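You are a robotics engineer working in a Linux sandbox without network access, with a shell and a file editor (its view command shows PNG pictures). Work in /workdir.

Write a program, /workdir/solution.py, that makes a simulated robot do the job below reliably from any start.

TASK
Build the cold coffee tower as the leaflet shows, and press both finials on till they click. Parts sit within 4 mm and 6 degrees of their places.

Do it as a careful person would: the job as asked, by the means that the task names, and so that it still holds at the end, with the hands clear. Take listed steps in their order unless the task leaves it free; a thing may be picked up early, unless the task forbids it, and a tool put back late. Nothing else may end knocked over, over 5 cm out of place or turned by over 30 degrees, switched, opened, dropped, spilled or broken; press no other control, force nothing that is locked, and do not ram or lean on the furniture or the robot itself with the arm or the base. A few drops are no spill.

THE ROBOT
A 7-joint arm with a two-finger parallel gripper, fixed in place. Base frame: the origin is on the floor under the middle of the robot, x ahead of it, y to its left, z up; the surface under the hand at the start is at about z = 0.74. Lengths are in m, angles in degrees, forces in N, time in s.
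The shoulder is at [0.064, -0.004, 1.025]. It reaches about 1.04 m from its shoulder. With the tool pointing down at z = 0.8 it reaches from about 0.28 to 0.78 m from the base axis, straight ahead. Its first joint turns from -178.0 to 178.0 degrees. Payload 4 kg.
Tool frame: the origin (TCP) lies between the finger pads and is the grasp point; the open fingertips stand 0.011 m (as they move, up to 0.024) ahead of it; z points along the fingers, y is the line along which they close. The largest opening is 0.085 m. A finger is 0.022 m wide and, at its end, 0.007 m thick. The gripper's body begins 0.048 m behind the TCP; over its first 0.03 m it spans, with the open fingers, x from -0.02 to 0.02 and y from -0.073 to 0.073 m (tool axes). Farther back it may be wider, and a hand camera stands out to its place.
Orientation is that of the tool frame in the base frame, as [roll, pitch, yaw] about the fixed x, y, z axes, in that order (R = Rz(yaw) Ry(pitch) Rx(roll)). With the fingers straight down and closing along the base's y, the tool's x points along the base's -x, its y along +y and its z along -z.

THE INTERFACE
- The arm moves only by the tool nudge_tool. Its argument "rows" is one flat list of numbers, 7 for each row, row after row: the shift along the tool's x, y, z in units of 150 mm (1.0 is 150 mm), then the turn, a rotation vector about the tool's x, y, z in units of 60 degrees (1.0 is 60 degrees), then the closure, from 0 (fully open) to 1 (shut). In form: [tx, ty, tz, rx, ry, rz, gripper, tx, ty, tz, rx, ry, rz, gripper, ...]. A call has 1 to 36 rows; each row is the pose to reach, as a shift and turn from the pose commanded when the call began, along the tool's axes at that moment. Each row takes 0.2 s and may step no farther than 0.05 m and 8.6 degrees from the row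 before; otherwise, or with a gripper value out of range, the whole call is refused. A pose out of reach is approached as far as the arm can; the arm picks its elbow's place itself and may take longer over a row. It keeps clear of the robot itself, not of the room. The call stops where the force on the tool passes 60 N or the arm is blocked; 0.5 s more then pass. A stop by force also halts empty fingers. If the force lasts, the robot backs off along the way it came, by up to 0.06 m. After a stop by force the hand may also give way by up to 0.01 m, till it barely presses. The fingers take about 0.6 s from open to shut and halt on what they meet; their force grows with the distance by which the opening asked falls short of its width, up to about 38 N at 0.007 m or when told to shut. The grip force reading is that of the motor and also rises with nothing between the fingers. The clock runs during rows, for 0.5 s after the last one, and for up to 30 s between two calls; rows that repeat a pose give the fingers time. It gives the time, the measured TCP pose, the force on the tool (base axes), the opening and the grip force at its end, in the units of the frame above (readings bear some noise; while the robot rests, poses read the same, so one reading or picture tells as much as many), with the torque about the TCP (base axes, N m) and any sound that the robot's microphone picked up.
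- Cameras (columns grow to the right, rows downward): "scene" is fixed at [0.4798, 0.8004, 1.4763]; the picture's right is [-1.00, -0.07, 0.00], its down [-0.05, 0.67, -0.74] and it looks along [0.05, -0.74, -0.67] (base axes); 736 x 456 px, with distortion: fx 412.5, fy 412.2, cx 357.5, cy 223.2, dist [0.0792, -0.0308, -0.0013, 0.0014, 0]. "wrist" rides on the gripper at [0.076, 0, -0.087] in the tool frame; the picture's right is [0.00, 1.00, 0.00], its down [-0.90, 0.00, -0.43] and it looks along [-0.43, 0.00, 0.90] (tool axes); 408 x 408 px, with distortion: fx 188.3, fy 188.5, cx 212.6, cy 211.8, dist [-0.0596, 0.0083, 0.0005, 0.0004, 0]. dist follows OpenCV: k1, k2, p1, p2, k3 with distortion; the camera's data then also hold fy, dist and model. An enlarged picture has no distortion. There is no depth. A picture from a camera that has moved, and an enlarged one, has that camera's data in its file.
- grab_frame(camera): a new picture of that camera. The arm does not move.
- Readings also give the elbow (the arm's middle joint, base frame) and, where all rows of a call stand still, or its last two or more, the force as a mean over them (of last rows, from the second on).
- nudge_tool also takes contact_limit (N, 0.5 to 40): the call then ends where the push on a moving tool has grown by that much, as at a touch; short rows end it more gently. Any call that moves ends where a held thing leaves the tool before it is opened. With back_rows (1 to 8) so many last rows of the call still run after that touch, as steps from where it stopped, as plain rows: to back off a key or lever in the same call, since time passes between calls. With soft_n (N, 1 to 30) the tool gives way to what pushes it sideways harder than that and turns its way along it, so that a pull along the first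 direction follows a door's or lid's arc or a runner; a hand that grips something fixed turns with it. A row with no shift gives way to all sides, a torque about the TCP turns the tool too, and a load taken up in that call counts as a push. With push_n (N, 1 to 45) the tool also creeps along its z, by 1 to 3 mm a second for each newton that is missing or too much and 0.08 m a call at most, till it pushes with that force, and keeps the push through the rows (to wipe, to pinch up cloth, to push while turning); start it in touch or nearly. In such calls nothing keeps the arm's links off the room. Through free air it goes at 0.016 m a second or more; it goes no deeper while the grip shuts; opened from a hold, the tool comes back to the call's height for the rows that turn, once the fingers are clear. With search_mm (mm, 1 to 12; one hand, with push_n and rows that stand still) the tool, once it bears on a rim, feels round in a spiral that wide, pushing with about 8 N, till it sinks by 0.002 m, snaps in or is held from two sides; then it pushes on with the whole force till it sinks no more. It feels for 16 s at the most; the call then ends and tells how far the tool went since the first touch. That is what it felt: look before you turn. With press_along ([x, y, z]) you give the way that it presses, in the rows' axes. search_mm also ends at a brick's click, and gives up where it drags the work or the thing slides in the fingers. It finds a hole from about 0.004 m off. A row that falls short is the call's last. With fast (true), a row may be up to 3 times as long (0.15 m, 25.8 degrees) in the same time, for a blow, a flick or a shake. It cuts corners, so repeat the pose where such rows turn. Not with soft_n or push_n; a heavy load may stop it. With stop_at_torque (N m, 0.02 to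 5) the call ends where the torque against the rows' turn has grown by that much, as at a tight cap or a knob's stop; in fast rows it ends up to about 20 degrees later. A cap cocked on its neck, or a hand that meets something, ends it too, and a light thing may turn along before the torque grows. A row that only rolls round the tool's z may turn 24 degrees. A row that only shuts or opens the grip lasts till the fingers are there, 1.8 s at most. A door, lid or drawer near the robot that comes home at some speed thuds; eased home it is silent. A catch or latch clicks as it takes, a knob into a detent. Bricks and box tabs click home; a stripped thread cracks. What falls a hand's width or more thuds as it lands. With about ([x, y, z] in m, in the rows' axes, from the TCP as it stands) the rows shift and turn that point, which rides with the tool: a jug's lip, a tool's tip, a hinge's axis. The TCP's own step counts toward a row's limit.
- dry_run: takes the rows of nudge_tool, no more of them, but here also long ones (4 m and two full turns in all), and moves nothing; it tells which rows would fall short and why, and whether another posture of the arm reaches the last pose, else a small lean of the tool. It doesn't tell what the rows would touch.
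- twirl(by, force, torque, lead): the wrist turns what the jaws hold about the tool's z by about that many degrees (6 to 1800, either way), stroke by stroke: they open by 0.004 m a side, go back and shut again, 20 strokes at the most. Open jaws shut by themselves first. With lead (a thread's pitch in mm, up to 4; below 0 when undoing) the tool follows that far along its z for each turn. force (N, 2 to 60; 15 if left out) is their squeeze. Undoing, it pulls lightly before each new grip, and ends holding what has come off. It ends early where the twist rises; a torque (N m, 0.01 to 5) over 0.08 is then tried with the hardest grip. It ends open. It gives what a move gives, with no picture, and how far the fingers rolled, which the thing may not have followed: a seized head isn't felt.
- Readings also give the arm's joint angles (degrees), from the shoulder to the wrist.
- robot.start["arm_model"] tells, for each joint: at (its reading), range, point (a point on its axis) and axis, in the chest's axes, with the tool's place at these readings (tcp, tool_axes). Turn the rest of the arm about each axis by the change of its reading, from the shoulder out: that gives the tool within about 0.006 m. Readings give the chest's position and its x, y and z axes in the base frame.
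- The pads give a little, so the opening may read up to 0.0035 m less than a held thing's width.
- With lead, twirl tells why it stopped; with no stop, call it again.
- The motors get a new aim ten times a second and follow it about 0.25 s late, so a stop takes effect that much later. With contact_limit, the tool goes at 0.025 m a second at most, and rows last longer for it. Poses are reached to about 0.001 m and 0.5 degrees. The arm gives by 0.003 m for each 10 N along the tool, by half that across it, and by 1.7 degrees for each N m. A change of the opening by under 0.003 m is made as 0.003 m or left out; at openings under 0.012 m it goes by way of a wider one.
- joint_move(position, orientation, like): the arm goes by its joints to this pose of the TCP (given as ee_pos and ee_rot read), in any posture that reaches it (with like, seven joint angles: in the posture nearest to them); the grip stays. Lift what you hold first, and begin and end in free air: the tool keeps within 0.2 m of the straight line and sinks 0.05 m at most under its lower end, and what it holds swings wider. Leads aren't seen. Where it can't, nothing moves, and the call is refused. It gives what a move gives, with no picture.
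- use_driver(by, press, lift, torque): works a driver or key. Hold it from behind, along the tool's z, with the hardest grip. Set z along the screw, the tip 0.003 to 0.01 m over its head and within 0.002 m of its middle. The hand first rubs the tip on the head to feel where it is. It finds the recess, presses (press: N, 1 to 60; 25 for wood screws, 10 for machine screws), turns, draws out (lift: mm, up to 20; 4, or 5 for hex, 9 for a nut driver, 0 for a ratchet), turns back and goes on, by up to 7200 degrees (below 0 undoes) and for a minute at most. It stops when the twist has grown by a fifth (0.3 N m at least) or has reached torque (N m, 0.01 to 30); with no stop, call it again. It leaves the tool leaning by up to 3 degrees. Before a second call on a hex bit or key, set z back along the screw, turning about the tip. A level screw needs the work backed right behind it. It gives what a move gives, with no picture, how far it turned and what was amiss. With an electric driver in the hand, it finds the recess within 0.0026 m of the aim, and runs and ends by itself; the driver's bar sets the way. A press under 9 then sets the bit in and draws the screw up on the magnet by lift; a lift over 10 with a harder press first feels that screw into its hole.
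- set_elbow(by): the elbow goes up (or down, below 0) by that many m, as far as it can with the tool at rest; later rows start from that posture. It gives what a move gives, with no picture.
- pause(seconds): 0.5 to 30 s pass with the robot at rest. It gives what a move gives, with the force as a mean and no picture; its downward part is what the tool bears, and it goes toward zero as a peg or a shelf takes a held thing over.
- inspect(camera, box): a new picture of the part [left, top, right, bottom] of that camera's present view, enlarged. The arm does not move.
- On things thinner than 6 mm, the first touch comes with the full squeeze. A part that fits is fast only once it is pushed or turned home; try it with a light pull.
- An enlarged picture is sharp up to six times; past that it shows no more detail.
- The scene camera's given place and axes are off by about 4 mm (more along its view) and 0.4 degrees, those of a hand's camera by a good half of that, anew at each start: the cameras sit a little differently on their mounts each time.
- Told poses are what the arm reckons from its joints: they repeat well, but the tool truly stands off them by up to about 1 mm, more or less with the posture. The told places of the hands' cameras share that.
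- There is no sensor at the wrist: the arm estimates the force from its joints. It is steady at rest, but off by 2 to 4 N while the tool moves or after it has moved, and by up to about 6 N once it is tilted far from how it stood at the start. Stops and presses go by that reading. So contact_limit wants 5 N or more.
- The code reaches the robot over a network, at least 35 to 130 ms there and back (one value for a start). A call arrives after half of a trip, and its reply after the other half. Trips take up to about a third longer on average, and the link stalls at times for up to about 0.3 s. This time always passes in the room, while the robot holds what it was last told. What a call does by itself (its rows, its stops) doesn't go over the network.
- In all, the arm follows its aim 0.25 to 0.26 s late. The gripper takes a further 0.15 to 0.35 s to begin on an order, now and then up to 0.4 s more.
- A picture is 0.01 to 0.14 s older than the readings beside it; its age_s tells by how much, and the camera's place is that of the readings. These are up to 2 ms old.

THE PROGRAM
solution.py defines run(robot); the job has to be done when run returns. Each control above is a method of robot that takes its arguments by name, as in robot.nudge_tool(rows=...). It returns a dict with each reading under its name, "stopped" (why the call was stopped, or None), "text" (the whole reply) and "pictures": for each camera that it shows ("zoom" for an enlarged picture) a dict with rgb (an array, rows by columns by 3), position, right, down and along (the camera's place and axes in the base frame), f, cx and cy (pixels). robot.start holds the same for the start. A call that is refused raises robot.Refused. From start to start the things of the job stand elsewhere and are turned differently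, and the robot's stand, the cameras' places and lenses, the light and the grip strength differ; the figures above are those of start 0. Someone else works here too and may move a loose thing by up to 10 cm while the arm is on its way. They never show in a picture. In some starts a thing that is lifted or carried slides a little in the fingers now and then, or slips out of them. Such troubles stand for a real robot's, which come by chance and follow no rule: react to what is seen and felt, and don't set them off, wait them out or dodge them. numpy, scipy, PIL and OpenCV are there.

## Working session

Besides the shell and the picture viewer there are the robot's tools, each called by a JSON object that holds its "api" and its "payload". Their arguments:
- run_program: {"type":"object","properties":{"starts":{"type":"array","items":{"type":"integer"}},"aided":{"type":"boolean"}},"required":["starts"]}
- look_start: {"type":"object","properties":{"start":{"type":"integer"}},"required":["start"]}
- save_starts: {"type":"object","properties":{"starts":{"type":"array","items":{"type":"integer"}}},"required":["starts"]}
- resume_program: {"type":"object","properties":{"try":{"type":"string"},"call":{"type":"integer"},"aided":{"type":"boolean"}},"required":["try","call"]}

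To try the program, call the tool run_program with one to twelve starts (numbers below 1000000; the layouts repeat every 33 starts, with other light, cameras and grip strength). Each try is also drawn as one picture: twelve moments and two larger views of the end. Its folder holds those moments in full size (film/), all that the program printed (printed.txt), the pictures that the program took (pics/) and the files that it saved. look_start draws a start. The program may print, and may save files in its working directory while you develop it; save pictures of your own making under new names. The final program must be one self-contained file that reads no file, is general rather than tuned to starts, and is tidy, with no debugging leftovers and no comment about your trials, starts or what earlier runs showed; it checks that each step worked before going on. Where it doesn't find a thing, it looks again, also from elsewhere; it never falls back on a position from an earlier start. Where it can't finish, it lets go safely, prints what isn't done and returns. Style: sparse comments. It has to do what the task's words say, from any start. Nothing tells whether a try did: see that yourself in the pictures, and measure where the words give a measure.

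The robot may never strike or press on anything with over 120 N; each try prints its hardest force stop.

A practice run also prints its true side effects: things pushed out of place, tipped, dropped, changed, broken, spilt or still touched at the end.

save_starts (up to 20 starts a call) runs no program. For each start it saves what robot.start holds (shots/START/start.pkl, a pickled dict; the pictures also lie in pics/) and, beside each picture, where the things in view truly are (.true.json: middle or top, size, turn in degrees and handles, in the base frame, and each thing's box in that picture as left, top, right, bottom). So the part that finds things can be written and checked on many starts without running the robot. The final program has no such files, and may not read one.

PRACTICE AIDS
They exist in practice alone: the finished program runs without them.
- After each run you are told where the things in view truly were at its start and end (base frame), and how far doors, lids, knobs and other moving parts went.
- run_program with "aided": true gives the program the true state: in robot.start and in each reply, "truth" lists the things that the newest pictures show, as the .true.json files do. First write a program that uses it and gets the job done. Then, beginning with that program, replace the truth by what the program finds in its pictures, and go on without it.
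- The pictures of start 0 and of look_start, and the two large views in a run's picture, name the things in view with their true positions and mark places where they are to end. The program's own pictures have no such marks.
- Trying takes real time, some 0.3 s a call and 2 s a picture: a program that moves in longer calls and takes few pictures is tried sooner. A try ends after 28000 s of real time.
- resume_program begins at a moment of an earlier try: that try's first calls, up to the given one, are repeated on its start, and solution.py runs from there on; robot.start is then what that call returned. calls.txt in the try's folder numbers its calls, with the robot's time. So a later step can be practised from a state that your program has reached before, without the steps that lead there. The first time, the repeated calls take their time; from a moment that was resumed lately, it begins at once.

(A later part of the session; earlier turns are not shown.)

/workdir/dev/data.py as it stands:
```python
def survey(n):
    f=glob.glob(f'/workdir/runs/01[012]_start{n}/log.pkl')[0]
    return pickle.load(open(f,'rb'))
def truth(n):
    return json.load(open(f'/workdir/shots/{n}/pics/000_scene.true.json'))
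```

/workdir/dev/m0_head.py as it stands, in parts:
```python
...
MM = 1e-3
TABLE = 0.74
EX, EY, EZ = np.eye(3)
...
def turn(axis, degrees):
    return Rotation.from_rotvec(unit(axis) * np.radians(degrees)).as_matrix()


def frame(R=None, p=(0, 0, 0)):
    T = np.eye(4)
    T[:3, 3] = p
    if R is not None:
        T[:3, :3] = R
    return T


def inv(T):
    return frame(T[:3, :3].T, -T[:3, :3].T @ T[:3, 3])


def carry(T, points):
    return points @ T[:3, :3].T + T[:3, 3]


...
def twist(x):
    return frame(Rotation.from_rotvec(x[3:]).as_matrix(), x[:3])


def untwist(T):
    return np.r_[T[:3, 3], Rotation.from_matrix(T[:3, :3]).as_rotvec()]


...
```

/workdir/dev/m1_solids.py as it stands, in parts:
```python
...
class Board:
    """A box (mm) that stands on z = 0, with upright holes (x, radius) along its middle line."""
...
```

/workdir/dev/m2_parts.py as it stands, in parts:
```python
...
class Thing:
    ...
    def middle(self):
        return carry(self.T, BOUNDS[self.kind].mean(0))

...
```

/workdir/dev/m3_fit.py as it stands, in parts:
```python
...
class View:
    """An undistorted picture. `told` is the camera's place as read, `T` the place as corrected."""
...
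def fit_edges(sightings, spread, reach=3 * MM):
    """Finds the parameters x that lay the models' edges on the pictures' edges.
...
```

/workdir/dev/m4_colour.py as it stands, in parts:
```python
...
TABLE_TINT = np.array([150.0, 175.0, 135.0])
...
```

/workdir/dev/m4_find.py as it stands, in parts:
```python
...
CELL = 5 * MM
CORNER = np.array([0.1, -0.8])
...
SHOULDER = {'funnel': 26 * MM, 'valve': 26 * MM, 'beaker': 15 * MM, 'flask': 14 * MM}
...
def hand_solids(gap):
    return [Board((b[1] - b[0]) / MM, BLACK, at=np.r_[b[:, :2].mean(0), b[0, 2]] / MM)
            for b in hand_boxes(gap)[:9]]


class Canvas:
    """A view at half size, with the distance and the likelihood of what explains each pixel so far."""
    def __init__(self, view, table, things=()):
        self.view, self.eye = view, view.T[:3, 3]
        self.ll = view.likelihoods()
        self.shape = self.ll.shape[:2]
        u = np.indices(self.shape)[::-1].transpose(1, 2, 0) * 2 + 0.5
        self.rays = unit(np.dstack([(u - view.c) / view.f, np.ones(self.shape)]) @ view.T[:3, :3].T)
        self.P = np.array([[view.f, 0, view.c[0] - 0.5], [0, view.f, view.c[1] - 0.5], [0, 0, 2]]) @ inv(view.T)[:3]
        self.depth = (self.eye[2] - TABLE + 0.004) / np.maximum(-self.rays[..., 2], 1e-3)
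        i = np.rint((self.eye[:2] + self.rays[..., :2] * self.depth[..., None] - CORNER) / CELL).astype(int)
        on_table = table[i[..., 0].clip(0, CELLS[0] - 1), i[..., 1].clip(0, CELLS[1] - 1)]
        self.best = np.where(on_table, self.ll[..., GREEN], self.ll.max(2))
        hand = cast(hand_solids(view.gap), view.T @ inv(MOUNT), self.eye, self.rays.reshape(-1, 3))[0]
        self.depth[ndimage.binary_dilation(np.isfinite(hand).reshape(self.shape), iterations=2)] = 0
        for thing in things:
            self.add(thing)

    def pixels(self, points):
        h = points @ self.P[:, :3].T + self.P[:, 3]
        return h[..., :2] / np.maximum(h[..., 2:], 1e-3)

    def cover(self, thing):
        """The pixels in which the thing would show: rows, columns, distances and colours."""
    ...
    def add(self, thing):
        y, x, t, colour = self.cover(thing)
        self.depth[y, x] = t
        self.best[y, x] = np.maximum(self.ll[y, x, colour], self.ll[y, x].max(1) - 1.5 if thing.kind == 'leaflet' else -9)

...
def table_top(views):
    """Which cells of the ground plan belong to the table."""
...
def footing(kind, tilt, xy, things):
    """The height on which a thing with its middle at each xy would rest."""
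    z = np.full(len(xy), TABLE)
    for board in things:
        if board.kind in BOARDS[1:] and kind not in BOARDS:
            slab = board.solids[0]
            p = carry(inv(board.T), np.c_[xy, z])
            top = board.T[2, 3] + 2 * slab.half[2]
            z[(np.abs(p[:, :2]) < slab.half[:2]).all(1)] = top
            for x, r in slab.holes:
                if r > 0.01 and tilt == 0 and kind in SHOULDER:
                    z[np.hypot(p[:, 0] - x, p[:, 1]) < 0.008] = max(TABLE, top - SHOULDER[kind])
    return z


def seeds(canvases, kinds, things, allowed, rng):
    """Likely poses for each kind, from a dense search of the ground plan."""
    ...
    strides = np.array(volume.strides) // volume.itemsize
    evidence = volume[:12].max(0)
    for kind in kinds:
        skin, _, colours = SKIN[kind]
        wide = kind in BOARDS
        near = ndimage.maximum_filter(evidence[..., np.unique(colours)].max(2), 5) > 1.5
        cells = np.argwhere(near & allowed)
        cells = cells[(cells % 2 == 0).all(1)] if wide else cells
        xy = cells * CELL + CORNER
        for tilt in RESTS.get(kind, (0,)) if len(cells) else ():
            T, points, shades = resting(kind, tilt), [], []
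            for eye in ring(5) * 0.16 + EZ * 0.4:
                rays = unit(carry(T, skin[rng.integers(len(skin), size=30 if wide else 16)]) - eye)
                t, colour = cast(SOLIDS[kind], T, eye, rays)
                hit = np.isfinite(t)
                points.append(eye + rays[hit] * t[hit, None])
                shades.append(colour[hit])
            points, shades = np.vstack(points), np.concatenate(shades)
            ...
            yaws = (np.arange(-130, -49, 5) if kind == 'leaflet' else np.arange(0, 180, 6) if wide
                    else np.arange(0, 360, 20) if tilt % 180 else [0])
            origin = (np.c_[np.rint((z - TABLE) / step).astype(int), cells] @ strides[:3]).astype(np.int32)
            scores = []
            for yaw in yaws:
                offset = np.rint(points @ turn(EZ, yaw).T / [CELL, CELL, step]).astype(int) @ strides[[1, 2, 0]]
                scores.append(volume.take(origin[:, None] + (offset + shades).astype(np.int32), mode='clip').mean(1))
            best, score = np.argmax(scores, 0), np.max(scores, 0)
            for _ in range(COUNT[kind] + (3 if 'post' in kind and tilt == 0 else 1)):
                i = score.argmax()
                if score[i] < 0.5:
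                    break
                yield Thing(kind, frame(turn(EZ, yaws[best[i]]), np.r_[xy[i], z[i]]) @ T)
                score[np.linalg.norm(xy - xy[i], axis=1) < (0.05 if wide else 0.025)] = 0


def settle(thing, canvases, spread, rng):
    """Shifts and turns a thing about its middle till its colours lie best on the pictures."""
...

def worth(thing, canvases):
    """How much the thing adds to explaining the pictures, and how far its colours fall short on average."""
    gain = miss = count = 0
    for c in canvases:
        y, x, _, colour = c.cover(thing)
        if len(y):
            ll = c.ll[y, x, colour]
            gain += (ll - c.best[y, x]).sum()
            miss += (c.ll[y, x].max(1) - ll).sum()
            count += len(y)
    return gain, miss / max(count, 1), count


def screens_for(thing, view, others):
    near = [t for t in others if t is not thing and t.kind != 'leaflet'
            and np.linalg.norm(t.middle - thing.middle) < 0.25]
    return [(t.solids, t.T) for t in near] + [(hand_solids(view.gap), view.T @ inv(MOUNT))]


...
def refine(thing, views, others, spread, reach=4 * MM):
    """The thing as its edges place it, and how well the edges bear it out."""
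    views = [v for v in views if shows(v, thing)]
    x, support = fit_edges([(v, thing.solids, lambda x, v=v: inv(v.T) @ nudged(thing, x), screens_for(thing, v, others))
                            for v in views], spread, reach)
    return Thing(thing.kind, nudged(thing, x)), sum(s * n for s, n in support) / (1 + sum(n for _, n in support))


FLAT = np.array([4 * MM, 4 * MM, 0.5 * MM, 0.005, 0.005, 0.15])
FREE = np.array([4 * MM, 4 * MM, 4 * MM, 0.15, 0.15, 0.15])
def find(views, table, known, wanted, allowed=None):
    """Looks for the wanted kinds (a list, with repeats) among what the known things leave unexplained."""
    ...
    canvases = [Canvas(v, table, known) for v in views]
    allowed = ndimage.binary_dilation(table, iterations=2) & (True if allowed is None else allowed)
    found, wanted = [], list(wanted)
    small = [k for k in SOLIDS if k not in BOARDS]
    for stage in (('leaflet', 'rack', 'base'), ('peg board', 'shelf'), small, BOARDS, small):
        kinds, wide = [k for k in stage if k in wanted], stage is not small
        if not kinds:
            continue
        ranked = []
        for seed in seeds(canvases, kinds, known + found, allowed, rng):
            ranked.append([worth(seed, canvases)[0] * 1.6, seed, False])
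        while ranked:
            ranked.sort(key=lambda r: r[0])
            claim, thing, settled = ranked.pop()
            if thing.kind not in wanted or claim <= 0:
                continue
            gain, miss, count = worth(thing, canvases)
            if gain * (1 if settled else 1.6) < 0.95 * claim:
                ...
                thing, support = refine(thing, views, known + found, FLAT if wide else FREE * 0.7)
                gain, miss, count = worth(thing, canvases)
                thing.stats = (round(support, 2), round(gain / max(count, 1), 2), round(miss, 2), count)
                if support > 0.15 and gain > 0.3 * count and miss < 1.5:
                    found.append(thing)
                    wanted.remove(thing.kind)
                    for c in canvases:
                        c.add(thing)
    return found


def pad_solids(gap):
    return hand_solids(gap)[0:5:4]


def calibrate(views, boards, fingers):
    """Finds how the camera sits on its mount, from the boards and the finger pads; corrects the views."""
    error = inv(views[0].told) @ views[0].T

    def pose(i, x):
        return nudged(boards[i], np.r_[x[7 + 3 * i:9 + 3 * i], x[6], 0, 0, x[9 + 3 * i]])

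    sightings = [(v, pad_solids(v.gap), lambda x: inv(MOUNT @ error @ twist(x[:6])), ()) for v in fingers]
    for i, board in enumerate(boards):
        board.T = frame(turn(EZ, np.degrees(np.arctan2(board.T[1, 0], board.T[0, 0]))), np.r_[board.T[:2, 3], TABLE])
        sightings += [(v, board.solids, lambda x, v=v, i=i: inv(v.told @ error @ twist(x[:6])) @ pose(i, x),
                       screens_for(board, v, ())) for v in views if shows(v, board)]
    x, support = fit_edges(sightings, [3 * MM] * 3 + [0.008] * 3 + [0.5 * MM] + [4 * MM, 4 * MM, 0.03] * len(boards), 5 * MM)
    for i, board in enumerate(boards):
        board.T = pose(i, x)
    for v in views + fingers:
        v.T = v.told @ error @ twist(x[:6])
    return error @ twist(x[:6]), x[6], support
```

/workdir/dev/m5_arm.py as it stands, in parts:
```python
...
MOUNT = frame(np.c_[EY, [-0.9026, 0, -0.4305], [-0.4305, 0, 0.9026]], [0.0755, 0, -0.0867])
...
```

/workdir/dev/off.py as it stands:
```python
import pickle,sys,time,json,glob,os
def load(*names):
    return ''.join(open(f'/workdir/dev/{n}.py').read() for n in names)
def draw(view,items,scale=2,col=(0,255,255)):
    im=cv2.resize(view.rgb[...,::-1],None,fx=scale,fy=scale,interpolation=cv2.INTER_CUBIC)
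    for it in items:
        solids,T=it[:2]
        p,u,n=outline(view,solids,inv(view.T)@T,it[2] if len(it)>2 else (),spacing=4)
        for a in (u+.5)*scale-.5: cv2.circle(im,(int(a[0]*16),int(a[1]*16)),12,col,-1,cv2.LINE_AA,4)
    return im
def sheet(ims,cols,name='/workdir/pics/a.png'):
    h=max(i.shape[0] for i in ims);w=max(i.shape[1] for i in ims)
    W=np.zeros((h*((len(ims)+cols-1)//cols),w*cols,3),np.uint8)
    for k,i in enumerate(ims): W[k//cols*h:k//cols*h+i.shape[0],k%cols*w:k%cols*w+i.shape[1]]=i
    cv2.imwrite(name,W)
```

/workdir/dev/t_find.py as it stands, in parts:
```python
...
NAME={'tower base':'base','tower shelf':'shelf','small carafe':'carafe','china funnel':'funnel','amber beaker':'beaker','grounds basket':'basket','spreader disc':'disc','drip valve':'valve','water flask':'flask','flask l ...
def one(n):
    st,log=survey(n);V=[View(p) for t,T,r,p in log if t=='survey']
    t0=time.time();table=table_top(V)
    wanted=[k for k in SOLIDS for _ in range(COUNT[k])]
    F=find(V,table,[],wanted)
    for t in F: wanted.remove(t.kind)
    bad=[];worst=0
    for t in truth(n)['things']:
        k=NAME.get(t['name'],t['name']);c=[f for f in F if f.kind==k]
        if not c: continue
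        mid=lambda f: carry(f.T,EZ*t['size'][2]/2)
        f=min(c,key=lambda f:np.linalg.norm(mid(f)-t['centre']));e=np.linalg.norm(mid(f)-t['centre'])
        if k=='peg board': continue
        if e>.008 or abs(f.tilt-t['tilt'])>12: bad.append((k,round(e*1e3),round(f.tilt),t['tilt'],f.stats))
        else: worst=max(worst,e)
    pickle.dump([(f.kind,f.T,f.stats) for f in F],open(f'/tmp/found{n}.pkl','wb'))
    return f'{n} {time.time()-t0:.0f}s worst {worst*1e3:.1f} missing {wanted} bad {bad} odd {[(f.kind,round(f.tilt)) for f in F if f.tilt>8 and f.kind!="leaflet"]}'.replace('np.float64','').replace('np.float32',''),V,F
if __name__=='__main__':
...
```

View /workdir/pics/a.png

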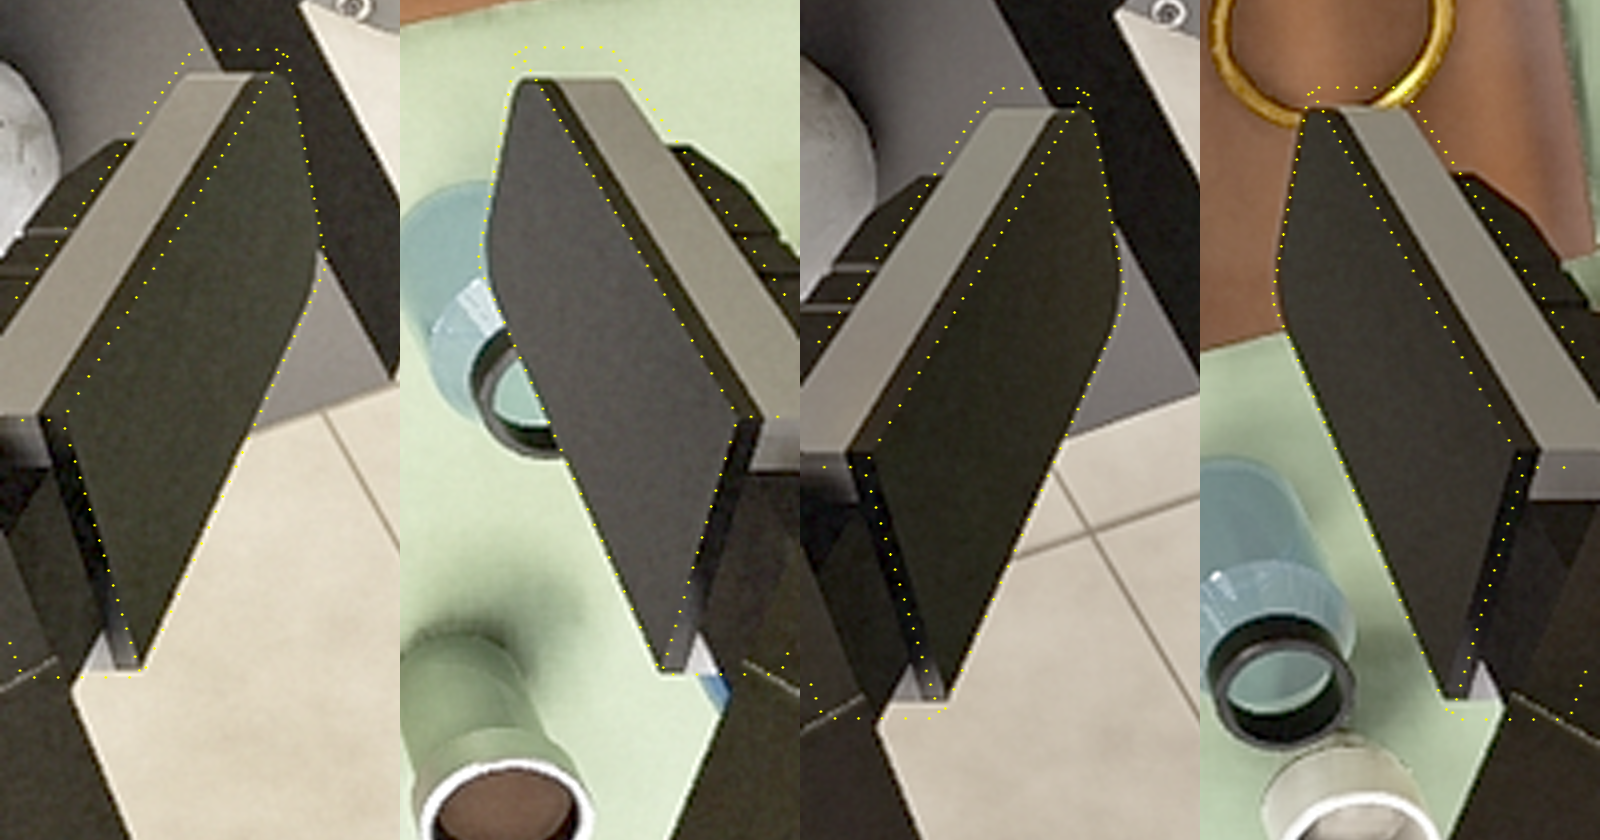

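```bash
cd /workdir; cat > dev/t4.py <<'E'
exec(open('dev/t_find.py').read().split("def one")[0])
np.set_printoptions(precision=2,suppress=True,linewidth=200,sign=' ')
if not os.path.exists('/tmp/cal.pkl'):
  D=[]
  for n in range(33):
    st,log=survey(n);V=[View(p) for t,T,r,p in log if t=='survey'];G=[p for t,T,r,p in log if t=='fingers']
    F=[Thing(k,T) for k,T,s in pickle.load(open(f'/tmp/found{n}.pkl','rb')) if k in BOARDS[1:]]
    D.append((calibrate(V,F,[])[0],G[0]))
  pickle.dump(D,open('/tmp/cal.pkl','wb'))
D=[(E,View(p)) for E,p in pickle.load(open('/tmp/cal.pkl','rb'))]
print('mean E',np.mean([untwist(E) for E,v in D],0)*1e3,np.std([untwist(E) for E,v in D],0)*1e3)
P=dict(w=22,y=42.5,t1=1.2,t2=7.4,z0=-27,L=36.5,x=0)
def pads(w,y,t1,t2,z0,L,x): return [Board((w,b-a,L),BLACK,at=(x,s*(y+(a+b)/2),z0)) for s in(-1,1) for a,b in((0,t1),(t1,t2))]
def go(D,**kw):
    S=pads(**{**P,**kw});R=[fit_edges([(v,S,lambda x: inv(MOUNT@E@twist(x)),())],[.0015]*3+[.003]*3,.002) for E,v in D]
    return np.mean([r[1][0][0] for r in R]),np.array([r[0] for r in R])
for it in range(3):
  for k,st in dict(L=.5,t1=.2,t2=.3,w=.3,y=.2).items():
    r=[(go(D[:8],**{k:P[k]+st*j})[0],P[k]+st*j) for j in(-2,-1,0,1,2)];P[k]=round(max(r)[1],2)
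  s,X=go(D);off=np.mean([ (MOUNT@E@twist(x)@inv(MOUNT@E))[:3,3] for x,(E,v) in zip(X,D)],0)*1e3
  print(P,round(s,3),X.mean(0)*1e3,X.std(0)*1e3,off)
  P['x']=round(P['x']-off[0],2);P['z0']=round(P['z0']-off[2],2)
E
python dev/t4.py | sed 's/np.float64//g'
```

```text
mean E [-0.31 -0.37  0.39 -0.55 -1.   -0.68] [ 1.43  1.35  2.38  3.22  3.24  2.33]
{'w': 21.7, 'y': 42.7, 't1': 1.4, 't2': 6.8, 'z0': -27, 'L': 37.5, 'x': 0} 0.421 [-0.06  0.63 -1.22  0.51 -0.04  0.54] [ 0.57  0.39  0.52  0.26  0.69  1.33] [-0.   -0.08 -1.34]
{'w': 21.7, 'y': 42.9, 't1': 1.6, 't2': 6.8, 'z0': (-25.66), 'L': 37.5, 'x': (0.0)} 0.448 [-0.07 -0.18 -0.6   0.46 -0.02  0.47] [ 0.55  0.38  0.52  0.24  0.61  1.3 ] [ 0.46 -0.08 -0.43]
{'w': 21.7, 'y': 42.9, 't1': 1.6, 't2': 6.8, 'z0': (-25.23), 'L': 37.5, 'x': (-0.46)} 0.448 [-0.07  0.04 -0.02  0.45 -0.02  0.47] [ 0.55  0.38  0.52  0.23  0.61  1.3 ] [ 0.01 -0.08 -0.  ]
```

```bash
cd /workdir; python - <<'E'
s=open('dev/m4_find.py').read()
s=s.replace('''def pad_solids(gap):
    return hand_solids(gap)[0:5:4]
''','''PADS = [Board((21.7, b - a, 37.5), BLACK, at=(-0.4, side * (42.9 + (a + b) / 2), -25.3))
        for side in (-1, 1) for a, b in ((0, 1.6), (1.6, 6.8))]
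''').replace("(v, pad_solids(v.gap), lambda","(v, PADS, lambda")
a=s.index("def worth");b=s.index("def screens_for")
s=s[:a]+'''def worth(thing, canvases):
    """How much the thing adds to explaining the pictures, how far its materials' colours fall
    short on average, and how many pixels show it."""
    gain, miss, count = 0, np.zeros(len(SAMPLES)), np.zeros(len(SAMPLES))
    for c in canvases:
        y, x, _, colour = c.cover(thing)
        if len(y):
            ll = c.ll[y, x, colour]
            gain += (ll - c.best[y, x]).sum()
            miss += np.bincount(colour, c.ll[y, x].max(1) - ll, len(SAMPLES))
            count += np.bincount(colour, minlength=len(SAMPLES))
    weight = count ** 0.3 * (count > 0.03 * count.sum())
    return gain, (weight * miss / np.maximum(count, 1)).sum() / max(weight.sum(), 1), count.sum()


'''+s[b:]
a=s.index("        ranked = []\n");b=s.index("    return found\n")
s=s[:a]+'''        ranked = [[np.inf, seed, None] for seed in seeds(canvases, kinds, known + found, allowed, rng)]
        while ranked:
            ranked.sort(key=lambda r: r[0])
            claim, thing, trust = ranked.pop()
            if thing.kind not in wanted or claim <= 0:
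                continue
            gain, miss, count = worth(thing, canvases)
            value = gain * np.exp(-0.5 * miss) * (2 if trust is None else trust)
            if value < 0.95 * claim:
                ranked.append([value, thing, trust])
            elif trust is None:
                thing = settle(thing, canvases, FLAT * [1, 1, 0, 0, 0, 0.4 if wide else 1], rng)
                ranked.append([np.inf, thing, 1])
                if 5 < thing.tilt < 175 and not wide:
                    ranked.append([np.inf, settle(thing, canvases, FREE * 1.3, rng), 1])
            elif trust == 1:
                flat = wide or not 5 < thing.tilt < 175
                thing, support = refine(thing, views, known + found, FLAT * [1, 1, 2, 5, 5, 1] if flat else FREE * 0.7)
                thing.stats = [round(support, 2)]
                if support > 0.14:
                    ranked.append([np.inf, thing, min(0.99, support / 0.5)])
            elif gain > 0.3 * count and miss < 1.6:
                thing.stats += [round(gain / max(count, 1), 2), round(miss, 2), int(count)]
                found.append(thing)
                wanted.remove(thing.kind)
                for c in canvases:
                    c.add(thing)
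'''+s[b:]
s=s.replace('''                yield Thing(kind, frame(turn(EZ, yaws[best[i]]), np.r_[xy[i], z[i]]) @ T)
''','''                for flip in (0, 180) if 80 < tilt < 100 else (0,):
                    yield Thing(kind, frame(turn(EZ, yaws[best[i]] + flip), np.r_[xy[i], z[i]]) @ T)
''')
s=s.replace("range(COUNT[kind] + (3 if 'post' in kind and tilt == 0 else 1))","range(COUNT[kind] + 1)")
s=s.replace('''        xy = cells * CELL + CORNER
''','''        for board in things:
            if board.kind == 'peg board' and 'post' in kind:
                for peg in board.solids[1:]:
                    yield Thing(kind, board.T @ frame(p=peg.at + EZ * 0.012))
                cells = cells[footing(kind, 0, cells * CELL + CORNER, [board]) == TABLE]
        xy = cells * CELL + CORNER
''')
open('dev/m4_find.py','w').write(s)
s=open('dev/t_find.py').read()
s=s.replace("    F=find(V,table,[],wanted)\n","""    F=find(V,table,[],[k for k in wanted if k in BOARDS])
    E=calibrate(V,[f for f in F if f.kind!='leaflet'],[View(p) for t,T,r,p in log if t=='fingers'])[0]
    rest=list(wanted)
    for t in F: rest.remove(t.kind)
    F+=find(V,table,F,rest)
""").replace("pickle.dump([(f.kind","pickle.dump(E,open(f'/tmp/E{n}.pkl','wb'));pickle.dump([(f.kind")
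s=s.replace("""odd {[(f.kind,round(f.tilt)) for f in F if f.tilt>8 and f.kind!="leaflet"]}""","""odd {[(f.kind,round(f.tilt)) for f in F if (f.tilt>5 and f.kind not in("leaflet","finial")) or (f.kind=="finial" and abs(f.tilt-90)>8)]}""")
open('dev/t_find.py','w').write(s)
E
cat > dev/all.sh <<'E'
export OMP_NUM_THREADS=1 OPENBLAS_NUM_THREADS=1; (python $1 $(seq 0 2 32) > /tmp/a.txt 2>&1 & python $1 $(seq 1 2 31) > /tmp/b.txt 2>&1; wait); sort -n /tmp/a.txt /tmp/b.txt | tr -d "'" | sed 's/missing \[\] //; s/bad \[\] //; s/odd \[\]//'
E
bash dev/all.sh dev/t_find.py
```

```text
0 20s worst 2.1 
1 29s worst 2.8 missing [funnel] 
2 26s worst 1.7 odd [(flask, 58)]
3 25s worst 2.8 
4 28s worst 2.1 missing [leaflet] 
5 30s worst 1.9 odd [(short post, 91)]
6 22s worst 1.6 bad [(beaker, 14, 180, 0, [0.27, (2.92), (0.61), 3466])] odd [(beaker, 180)]
7 21s worst 2.3 
8 22s worst 1.7 odd [(beaker, 91), (short post, 89), (short post, 91)]
9 24s worst 1.7 odd [(flask, 58)]
10 22s worst 1.7 
11 21s worst 1.7 
12 32s worst 1.8 odd [(flask, 59), (short post, 89), (funnel, 58)]
13 33s worst 2.1 odd [(flask, 92), (funnel, 58), (finial, 81)]
14 24s worst 1.5 
15 25s worst 2.1 odd [(short post, 71)]
16 22s worst 2.0 odd [(flask, 58)]
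17 23s worst 1.1 missing [short post] bad [(short post, 223, 1, 0, [0.41, (2.04), (0.88), 350])] odd [(valve, 53)]
18 19s worst 1.9 bad [(funnel, 18, 47, 53, [0.22, (2.53), (0.32), 1943])] odd [(funnel, 47)]
19 17s worst 2.5 odd [(beaker, 90)]
20 18s worst 2.1 odd [(finial, 71)]
21 17s worst 2.2 missing [carafe] odd [(finial, 78)]
22 17s worst 2.0 odd [(valve, 55)]
23 15s worst 1.6 
24 18s worst 3.1 odd [(flask, 58)]
25 16s worst 1.9 
26 16s worst 1.6 
27 17s worst 1.6 odd [(beaker, 90)]
28 16s worst 2.1 odd [(flask, 90)]
29 19s worst 1.9 bad [(funnel, 19, 124, 0, [0.19, (1.98), (0.32), 1030])] odd [(funnel, 124), (finial, 68)]
30 17s worst 2.0 odd [(flask, 91), (beaker, 89)]
31 15s worst 2.0 odd [(flask, 61), (finial, 0)]
32 17s worst 2.1 odd [(beaker, 91), (flask, 76)]
```

```bash
cd /workdir; cat > dev/t_show.py <<'E'
exec(open('dev/t_find.py').read().split("def one")[0])
ims=[]
for a in sys.argv[1:]:
    n,k=a.split(':');n=int(n)
    st,log=survey(n);E=pickle.load(open(f'/tmp/E{n}.pkl','rb'));V=[View(p,E) for t,T,r,p in log if t=='survey']
    F=[Thing(*f[:2]) for f in pickle.load(open(f'/tmp/found{n}.pkl','rb'))]
    c=[np.array(t['centre']) for t in truth(n)['things'] if NAME.get(t['name'],t['name'])==k]
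    if k=='finial': c=[max([f for f in F if f.kind==k],key=lambda f:abs(f.tilt-90)).middle]
    if not c: c=[f.middle for f in F if f.kind==k] or [np.array([.8,0,.8])]
    c=max(c,key=lambda p:min([np.linalg.norm(f.middle-p) for f in F if f.kind==k]+[9]))
    U=[(np.abs(v.pixels(carry(inv(v.T),c))-204).max(),i) for i,v in enumerate(V)]
    for d,i in sorted(U)[:3]:
        v=V[i];u=(v.pixels(carry(inv(v.T),c))*2).astype(int)
        im=cv2.copyMakeBorder(draw(v,[(f.solids,f.T) for f in F if f.kind==k],2),400,400,400,400,0)
        im=im[u[1]+400-90:u[1]+400+90,u[0]+400-90:u[0]+400+90].copy() if d<330 else np.zeros((180,180,3),np.uint8)
        cv2.putText(im,a,(2,12),0,.45,(255,0,255));ims.append(im)
sheet(ims,9)
E
python dev/t_show.py 1:funnel 6:beaker "17:short post" 18:funnel 29:funnel 21:carafe 20:finial 21:finial 29:finial 31:finial 32:flask 4:leaflet
```

```text
(no output)
```

View /workdir/pics/a.png

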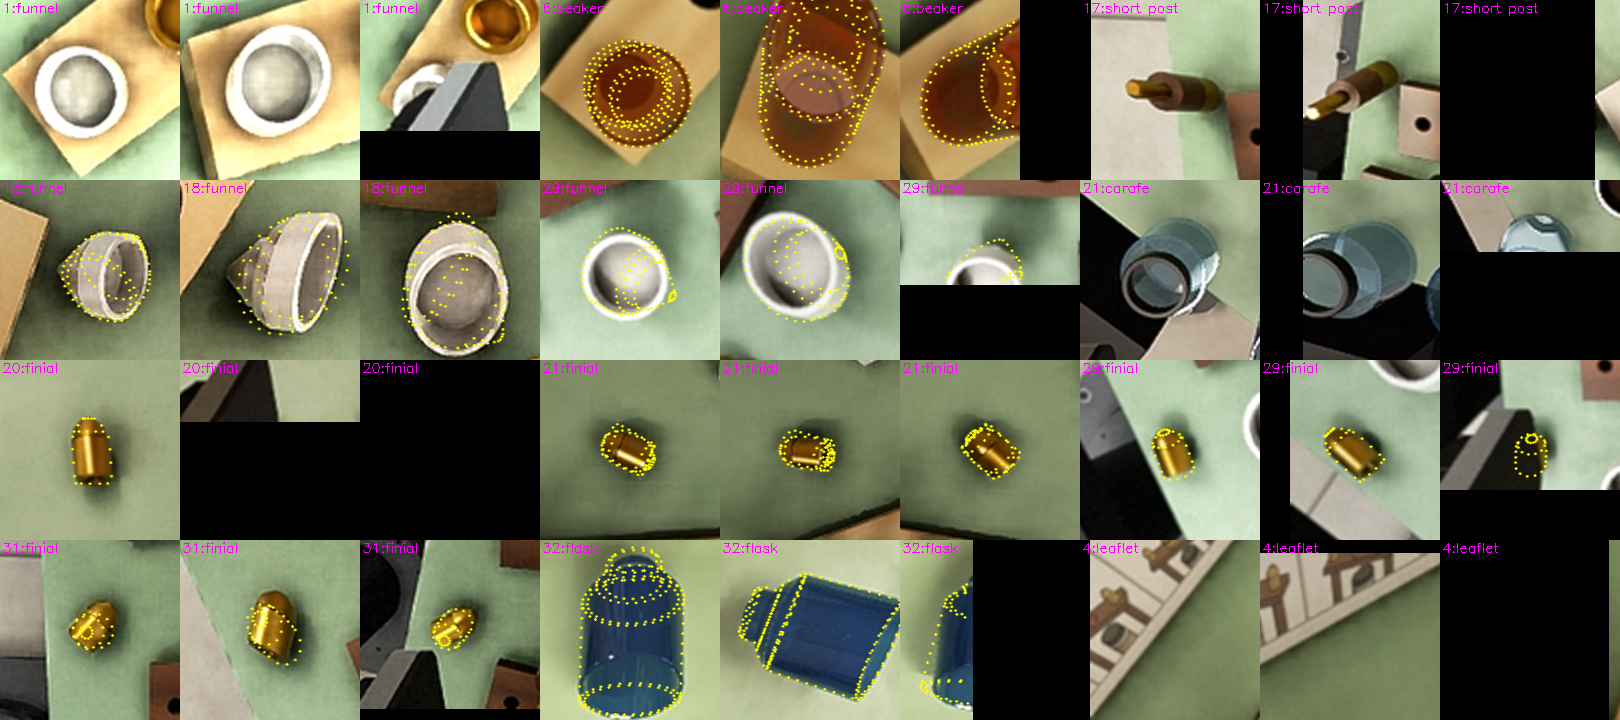

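```bash
cd /workdir; cat > dev/t_col2.py <<'E'
exec(open('dev/t_find.py').read().split("def one")[0])
X=[];Y=[]
for n in range(33):
    if n in(1,4,6,17,18,21,29): continue
    st,log=survey(n);E=pickle.load(open(f'/tmp/E{n}.pkl','rb'));V=[View(p,E) for t,T,r,p in log if t=='survey']
    th=[Thing(*f[:2]) for f in pickle.load(open(f'/tmp/found{n}.pkl','rb'))]
    table=ndimage.binary_erosion(table_top(V),iterations=6)
    for v in V:
        c=Canvas(v,table);P=c.eye+c.rays*c.depth[...,None];i=np.rint((P[...,:2]-CORNER)/CELL).astype(int)
        lf=[t for t in th if t.kind=='leaflet'][0];q=carry(inv(lf.T),P)
        lab=np.where(table[i[...,0].clip(0,179),i[...,1].clip(0,319)]&(c.depth>0)&~((abs(q[...,0])<.26)&(q[...,1]>-.01)),GREEN,-1)
        anyth=np.zeros(c.shape,bool)
        for t in th:
            y,x,d,col=c.cover(t);c.depth[y,x]=d;lab[y,x]=col;anyth[y,x]=1
        near=ndimage.binary_dilation(anyth,iterations=10);lab[ndimage.binary_dilation(anyth,iterations=2)&~anyth]=-1
        rgb=cv2.resize(v.rgb,(204,204),interpolation=cv2.INTER_AREA).astype(float)*(TABLE_TINT/v.tint)
        for k in range(12):
            m=lab==k
            if k==GREEN: m&=near|(np.random.rand(*m.shape)<.2)
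            if k not in(GREEN,BRASS,STEEL,BLACK): m=ndimage.binary_erosion(m)
            p=rgb[m];p=p[np.random.permutation(len(p))[:200]];X.append(p);Y.append(np.full(len(p),k))
X=np.vstack(X);Y=np.concatenate(Y);np.savez('dev/col1.npz',X=X,Y=Y)
E
export OMP_NUM_THREADS=1 OPENBLAS_NUM_THREADS=1; python dev/t_col2.py; python dev/t_pal.py dev/col1.npz 800
python - <<'E'
s=open('/workdir/dev/m4_find.py').read()
s=s.replace("np.where(on_table, self.ll[..., GREEN], self.ll.max(2))","np.maximum(self.ll[..., GREEN], np.where(on_table, -9, self.ll.max(2) - 1.5))")
s=s.replace("""                thing.stats = [round(support, 2)]
""","""                thing.stats = [round(support, 2)]
                if os.environ.get('K') == thing.kind: print(thing.middle.round(3), round(thing.tilt), thing.stats, np.round(worth(thing, canvases), 2))
""")
open('/workdir/dev/m4_find.py','w').write(s)
E
for a in 29:funnel 1:funnel 6:beaker 4:leaflet 18:funnel; do echo $a; K=${a#*:} python dev/t_find.py ${a%:*} | head -n -1 | tail -7; done
```

```text
GREEN    [90  0  0  0  0  1  0  0  0  0  7  0] -0.3
WOOD     [ 0 88  0  0  1  0  0  0  4  1  0  3] -0.33
BRASS    [ 0  2 84  3  1  0  0  0  6  0  0  1] -0.45
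PINE     [ 0  1  0 94  1  0  0  0  2  0  0  0] -0.2
WHITE    [ 0  0  0  0 62  3  0  0  0  0  3 28] -0.83
BLACK    [ 0  0  0  0  2 82  1  0  0  0 11  0] -0.51
AQUA     [ 0  0  0  0  1  0 98  0  0  0  0  0] -0.18
BLUE     [ 0  0  0  0  0  0  9 89  0  0  0  0] -0.25
AMBER    [ 0  8  1  3  0  0  0  0 85  0  0  0] -0.44
GROUNDS  [ 0  0  0  0  0  1  0  0  0 98  0  0] -0.07
STEEL    [ 6  0  0  0 13  4  0  0  0  0 63 11] -0.82
PAPER    [ 0  3  0  1 16  1  0  0  0  2  3 69] -0.96
29:funnel
[0.338 0.068 0.766] 1 [0.52] [2.22159e+03 2.30000e-01 1.04400e+03]
29 16s worst 1.9 missing [] bad [] odd []
1:funnel
[ 0.384 -0.286  0.772] 97 [0.01] [2.66652e+03 1.80000e-01 1.40200e+03]
[ 0.401 -0.28   0.766] 89 [0.01] [2.61747e+03 1.80000e-01 1.33400e+03]
[ 0.387 -0.287  0.765] 88 [0.01] [2.64804e+03 1.70000e-01 1.33600e+03]
[ 0.396 -0.271  0.766] 180 [0.01] [2.65448e+03 1.90000e-01 1.31100e+03]
[ 0.387 -0.277  0.766] 93 [0.02] [2.63773e+03 1.80000e-01 1.29300e+03]
[ 0.394 -0.283  0.767] 94 [0.01] [2.62881e+03 2.30000e-01 1.38700e+03]
1 22s worst 2.8 missing ['funnel', 'leaflet'] bad [] odd []
6:beaker
[ 0.542 -0.291  0.809] 180 [0.27] [1.036428e+04 5.600000e-01 3.467000e+03]
[ 0.542 -0.291  0.794] 0 [0.25] [1.033981e+04 5.600000e-01 3.462000e+03]
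6 16s worst 1.6 missing [] bad [('beaker', 14, 180, 0, [0.27, (2.99), (0.56), 3467])] odd [('beaker', 180), ('finial', 68)]
4:leaflet
[ 0.918 -0.053  0.869] 60 [0.0] [2.980211e+04 3.800000e-01 9.821000e+03]
[ 0.922 -0.112  0.869] 60 [0.0] [1.975689e+04 7.600000e-01 8.611000e+03]
[ 0.917 -0.065  0.869] 60 [0.0] [2.844178e+04 3.800000e-01 9.356000e+03]
[ 0.914 -0.021  0.869] 60 [0.0] [2.520676e+04 7.400000e-01 1.069600e+04]
[ 0.915 -0.053  0.869] 60 [0.0] [2.978025e+04 4.000000e-01 9.884000e+03]
[ 0.913 -0.022  0.869] 60 [0.0] [2.482468e+04 7.900000e-01 1.081400e+04]
4 20s worst 2.0 missing ['leaflet'] bad [] odd []
18:funnel
[ 0.564 -0.493  0.767] 95 [0.14] [4.59438e+03 3.40000e-01 1.84700e+03]
[ 0.564 -0.495  0.766] 89 [0.15] [4.58805e+03 3.40000e-01 1.81100e+03]
[ 0.564 -0.49   0.765] 179 [0.16] [4.40428e+03 4.40000e-01 1.83500e+03]
[ 0.555 -0.478  0.755] 51 [0.19] [4.45325e+03 4.50000e-01 1.90300e+03]
[ 0.567 -0.475  0.765] 85 [0.12] [4.21555e+03 5.10000e-01 1.89000e+03]
[ 0.563 -0.484  0.766] 0 [0.13] [3.69718e+03 7.30000e-01 2.06000e+03]
18 17s worst 2.0 missing [] bad [('funnel', 17, 47, 53, [0.23, (2.54), (0.33), 1953])] odd [('funnel', 47)]
```

```bash
cd /workdir; python - <<'E'
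s=open('/workdir/dev/m4_find.py').read()
s=s.replace("""                cells = cells[footing(kind, 0, cells * CELL + CORNER, [board]) == TABLE]
""","""                cells = cells[footing(kind, 0, cells * CELL + CORNER, [board]) == TABLE]
            if board.kind == 'rack' and kind in SHOULDER:
                for x, _ in board.solids[0].holes:
                    yield Thing(kind, board.T @ frame(p=[x, 0, 0.03 - SHOULDER[kind]]))
""")
s=s.replace("""            for _ in range(COUNT[kind] + 1):
""","""            for rank in range(COUNT[kind] + 1):
""")
s=s.replace("""                for flip in (0, 180) if 80 < tilt < 100 else (0,):
                    yield Thing(kind, frame(turn(EZ, yaws[best[i]] + flip), np.r_[xy[i], z[i]]) @ T)
""","""                stubby = kind in ('funnel', 'valve', 'finial') and tilt % 180 and rank < COUNT[kind]
                for extra in range(0, 360, 60 if stubby else 180 if 80 < tilt < 100 else 360):
                    yield Thing(kind, frame(turn(EZ, yaws[best[i]] + extra), np.r_[xy[i], z[i]]) @ T)
""")
s=s.replace("""                thing = settle(thing, canvases, FLAT * [1, 1, 0, 0, 0, 0.4 if wide else 1], rng)
""","""                for width in (5, 2) if thing.kind == 'leaflet' else (1,):
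                    thing = settle(thing, canvases, FLAT * [width, width, 0, 0, 0, 0.4 if wide else 1], rng)
""")
s=s.replace("FLAT * [1, 1, 2, 5, 5, 1] if flat else FREE * 0.7)","FLAT * [1, 1, 2, 5, 5, 1] if flat else FREE * 0.7,\n                                        (12 if thing.kind == 'leaflet' else 4) * MM)")
s=s.replace("""                if support > 0.14:
                    ranked.append([np.inf, thing, min(0.99, support / 0.5)])
""","""                if support > 0.14:
                    ranked.append([np.inf, thing, min(0.99, support / 0.45) * (0.75 if thing.tilt > 110 else 1)])
""")
s=s.replace("if 5 < thing.tilt < 175 and not wide:","if 5 < thing.tilt < 175 and not wide and thing.kind not in ('funnel', 'valve', 'finial'):")
open('/workdir/dev/m4_find.py','w').write(s)
E
bash dev/all.sh dev/t_find.py
```

```text
0 17s worst 2.0 bad [(funnel, 390, 99, 0, [0.23, (1.46), (0.0), 881])] odd [(funnel, 99)]
1 22s worst 2.8 missing [leaflet] 
2 17s worst 1.8 odd [(flask, 58)]
3 18s worst 2.7 odd [(finial, 0)]
4 20s worst 1.9 missing [leaflet] 
5 18s worst 1.9 odd [(short post, 91)]
6 17s worst 1.8 
7 17s worst 2.3 
8 17s worst 1.8 odd [(beaker, 91), (short post, 90), (short post, 91)]
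9 19s worst 1.7 odd [(flask, 58)]
10 23s worst 1.5 missing [funnel] 
11 18s worst 1.7 
12 21s worst 1.9 bad [(funnel, 493, 100, 56, [0.16, (1.47), (0.01), 802])] odd [(flask, 59), (short post, 89), (funnel, 100)]
13 19s worst 2.2 odd [(flask, 92), (funnel, 58)]
14 17s worst 1.5 
15 17s worst 2.1 odd [(short post, 71)]
16 17s worst 2.0 odd [(flask, 58)]
17 19s worst 1.1 missing [short post] bad [(short post, 223, 1, 0, [0.4, (2.2), (0.83), 350])] odd [(valve, 54), (finial, 0)]
18 17s worst 2.0 bad [(funnel, 17, 48, 53, [0.22, (2.55), (0.33), 1948])] odd [(funnel, 48)]
19 18s worst 2.4 odd [(beaker, 90)]
20 17s worst 2.1 
21 18s worst 2.2 
22 17s worst 2.0 odd [(valve, 55)]
23 16s worst 1.6 
24 19s worst 3.1 odd [(flask, 58)]
25 17s worst 1.9 
26 17s worst 1.6 
27 17s worst 1.6 odd [(beaker, 90)]
28 17s worst 2.1 odd [(flask, 90)]
29 16s worst 1.9 
30 17s worst 2.0 odd [(flask, 91), (beaker, 89)]
31 15s worst 2.0 odd [(flask, 61)]
32 17s worst 2.1 odd [(beaker, 91), (flask, 76)]
```

```bash
cd /workdir; sed -i 's/np.where(on_table, -9, self.ll.max(2) - 1.5)/np.where(on_table, -9, self.ll.max(2) - 0.7)/; s/self.ll\[y, x\].max(1) - 1.5 if thing.kind/self.ll[y, x].max(1) - 0.7 if thing.kind/; s/elif gain > 0.3 \* count and miss < 1.6:/elif gain > (0.3 if trust > 0.6 else 1.0) * count and miss < 1.6:/' dev/m4_find.py
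export OMP_NUM_THREADS=1 OPENBLAS_NUM_THREADS=1; for a in "17:short post" 18:funnel 4:leaflet; do echo $a; K=${a#*:} python dev/t_find.py ${a%:*} | head -n -1 | tail -12; done
```

```text
17:short post
[0.371 0.455 0.78 ] 1 [0.4] [768.64   0.83 350.  ]
17 18s worst 1.1 missing ['short post'] bad [('short post', 223, 1, 0, [0.4, (2.2), (0.83), 350])] odd [('valve', 54), ('finial', 0)]
18:funnel
[ 0.561 -0.495  0.756] 48 [0.22] [4.96538e+03 3.30000e-01 1.94800e+03]
[ 0.555 -0.482  0.757] 50 [0.19] [4.69361e+03 3.90000e-01 1.90600e+03]
[ 0.564 -0.495  0.766] 89 [0.15] [4.58847e+03 3.40000e-01 1.81200e+03]
[ 0.564 -0.49   0.766] 180 [0.16] [4.55334e+03 3.80000e-01 1.82800e+03]
[ 0.568 -0.479  0.756] 44 [0.21] [4.86641e+03 3.60000e-01 1.93400e+03]
[ 0.561 -0.486  0.764] 89 [0.15] [4.08766e+03 5.00000e-01 1.77700e+03]
[ 0.566 -0.493  0.766] 100 [0.12] [4.51906e+03 3.70000e-01 1.85000e+03]
[ 0.555 -0.484  0.756] 48 [0.19] [4.77155e+03 3.60000e-01 1.91000e+03]
[ 0.567 -0.477  0.767] 84 [0.13] [4.30845e+03 4.90000e-01 1.90100e+03]
[ 0.561 -0.487  0.765] 0 [0.15] [3.6989e+03 7.4000e-01 2.0410e+03]
[ 0.57  -0.485  0.765] 87 [0.16] [4.65103e+03 3.30000e-01 1.80700e+03]
18 16s worst 2.0 missing [] bad [('funnel', 17, 48, 53, [0.22, (2.55), (0.33), 1948])] odd [('funnel', 48)]
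4:leaflet
[ 0.919 -0.052  0.869] 60 [0.0] [2.947214e+04 3.600000e-01 9.677000e+03]
[ 0.918 -0.054  0.869] 60 [0.0] [2.960837e+04 3.600000e-01 9.762000e+03]
[ 0.918 -0.052  0.869] 60 [0.0] [2.943219e+04 3.800000e-01 9.829000e+03]
[0.937 0.044 0.869] 60 [0.0] [1.331068e+04 1.030000e+00 7.658000e+03]
[ 0.916 -0.044  0.869] 60 [0.0] [2.88269e+04 4.40000e-01 9.85800e+03]
[ 0.913 -0.055  0.869] 60 [0.0] [2.887065e+04 4.800000e-01 1.009200e+04]
[ 0.913 -0.054  0.869] 60 [0.0] [2.871469e+04 4.800000e-01 1.008400e+04]
[0.931 0.08  0.869] 60 [0.0] [1.231973e+04 1.130000e+00 7.813000e+03]
4 19s worst 1.9 missing ['leaflet'] bad [] odd []
```

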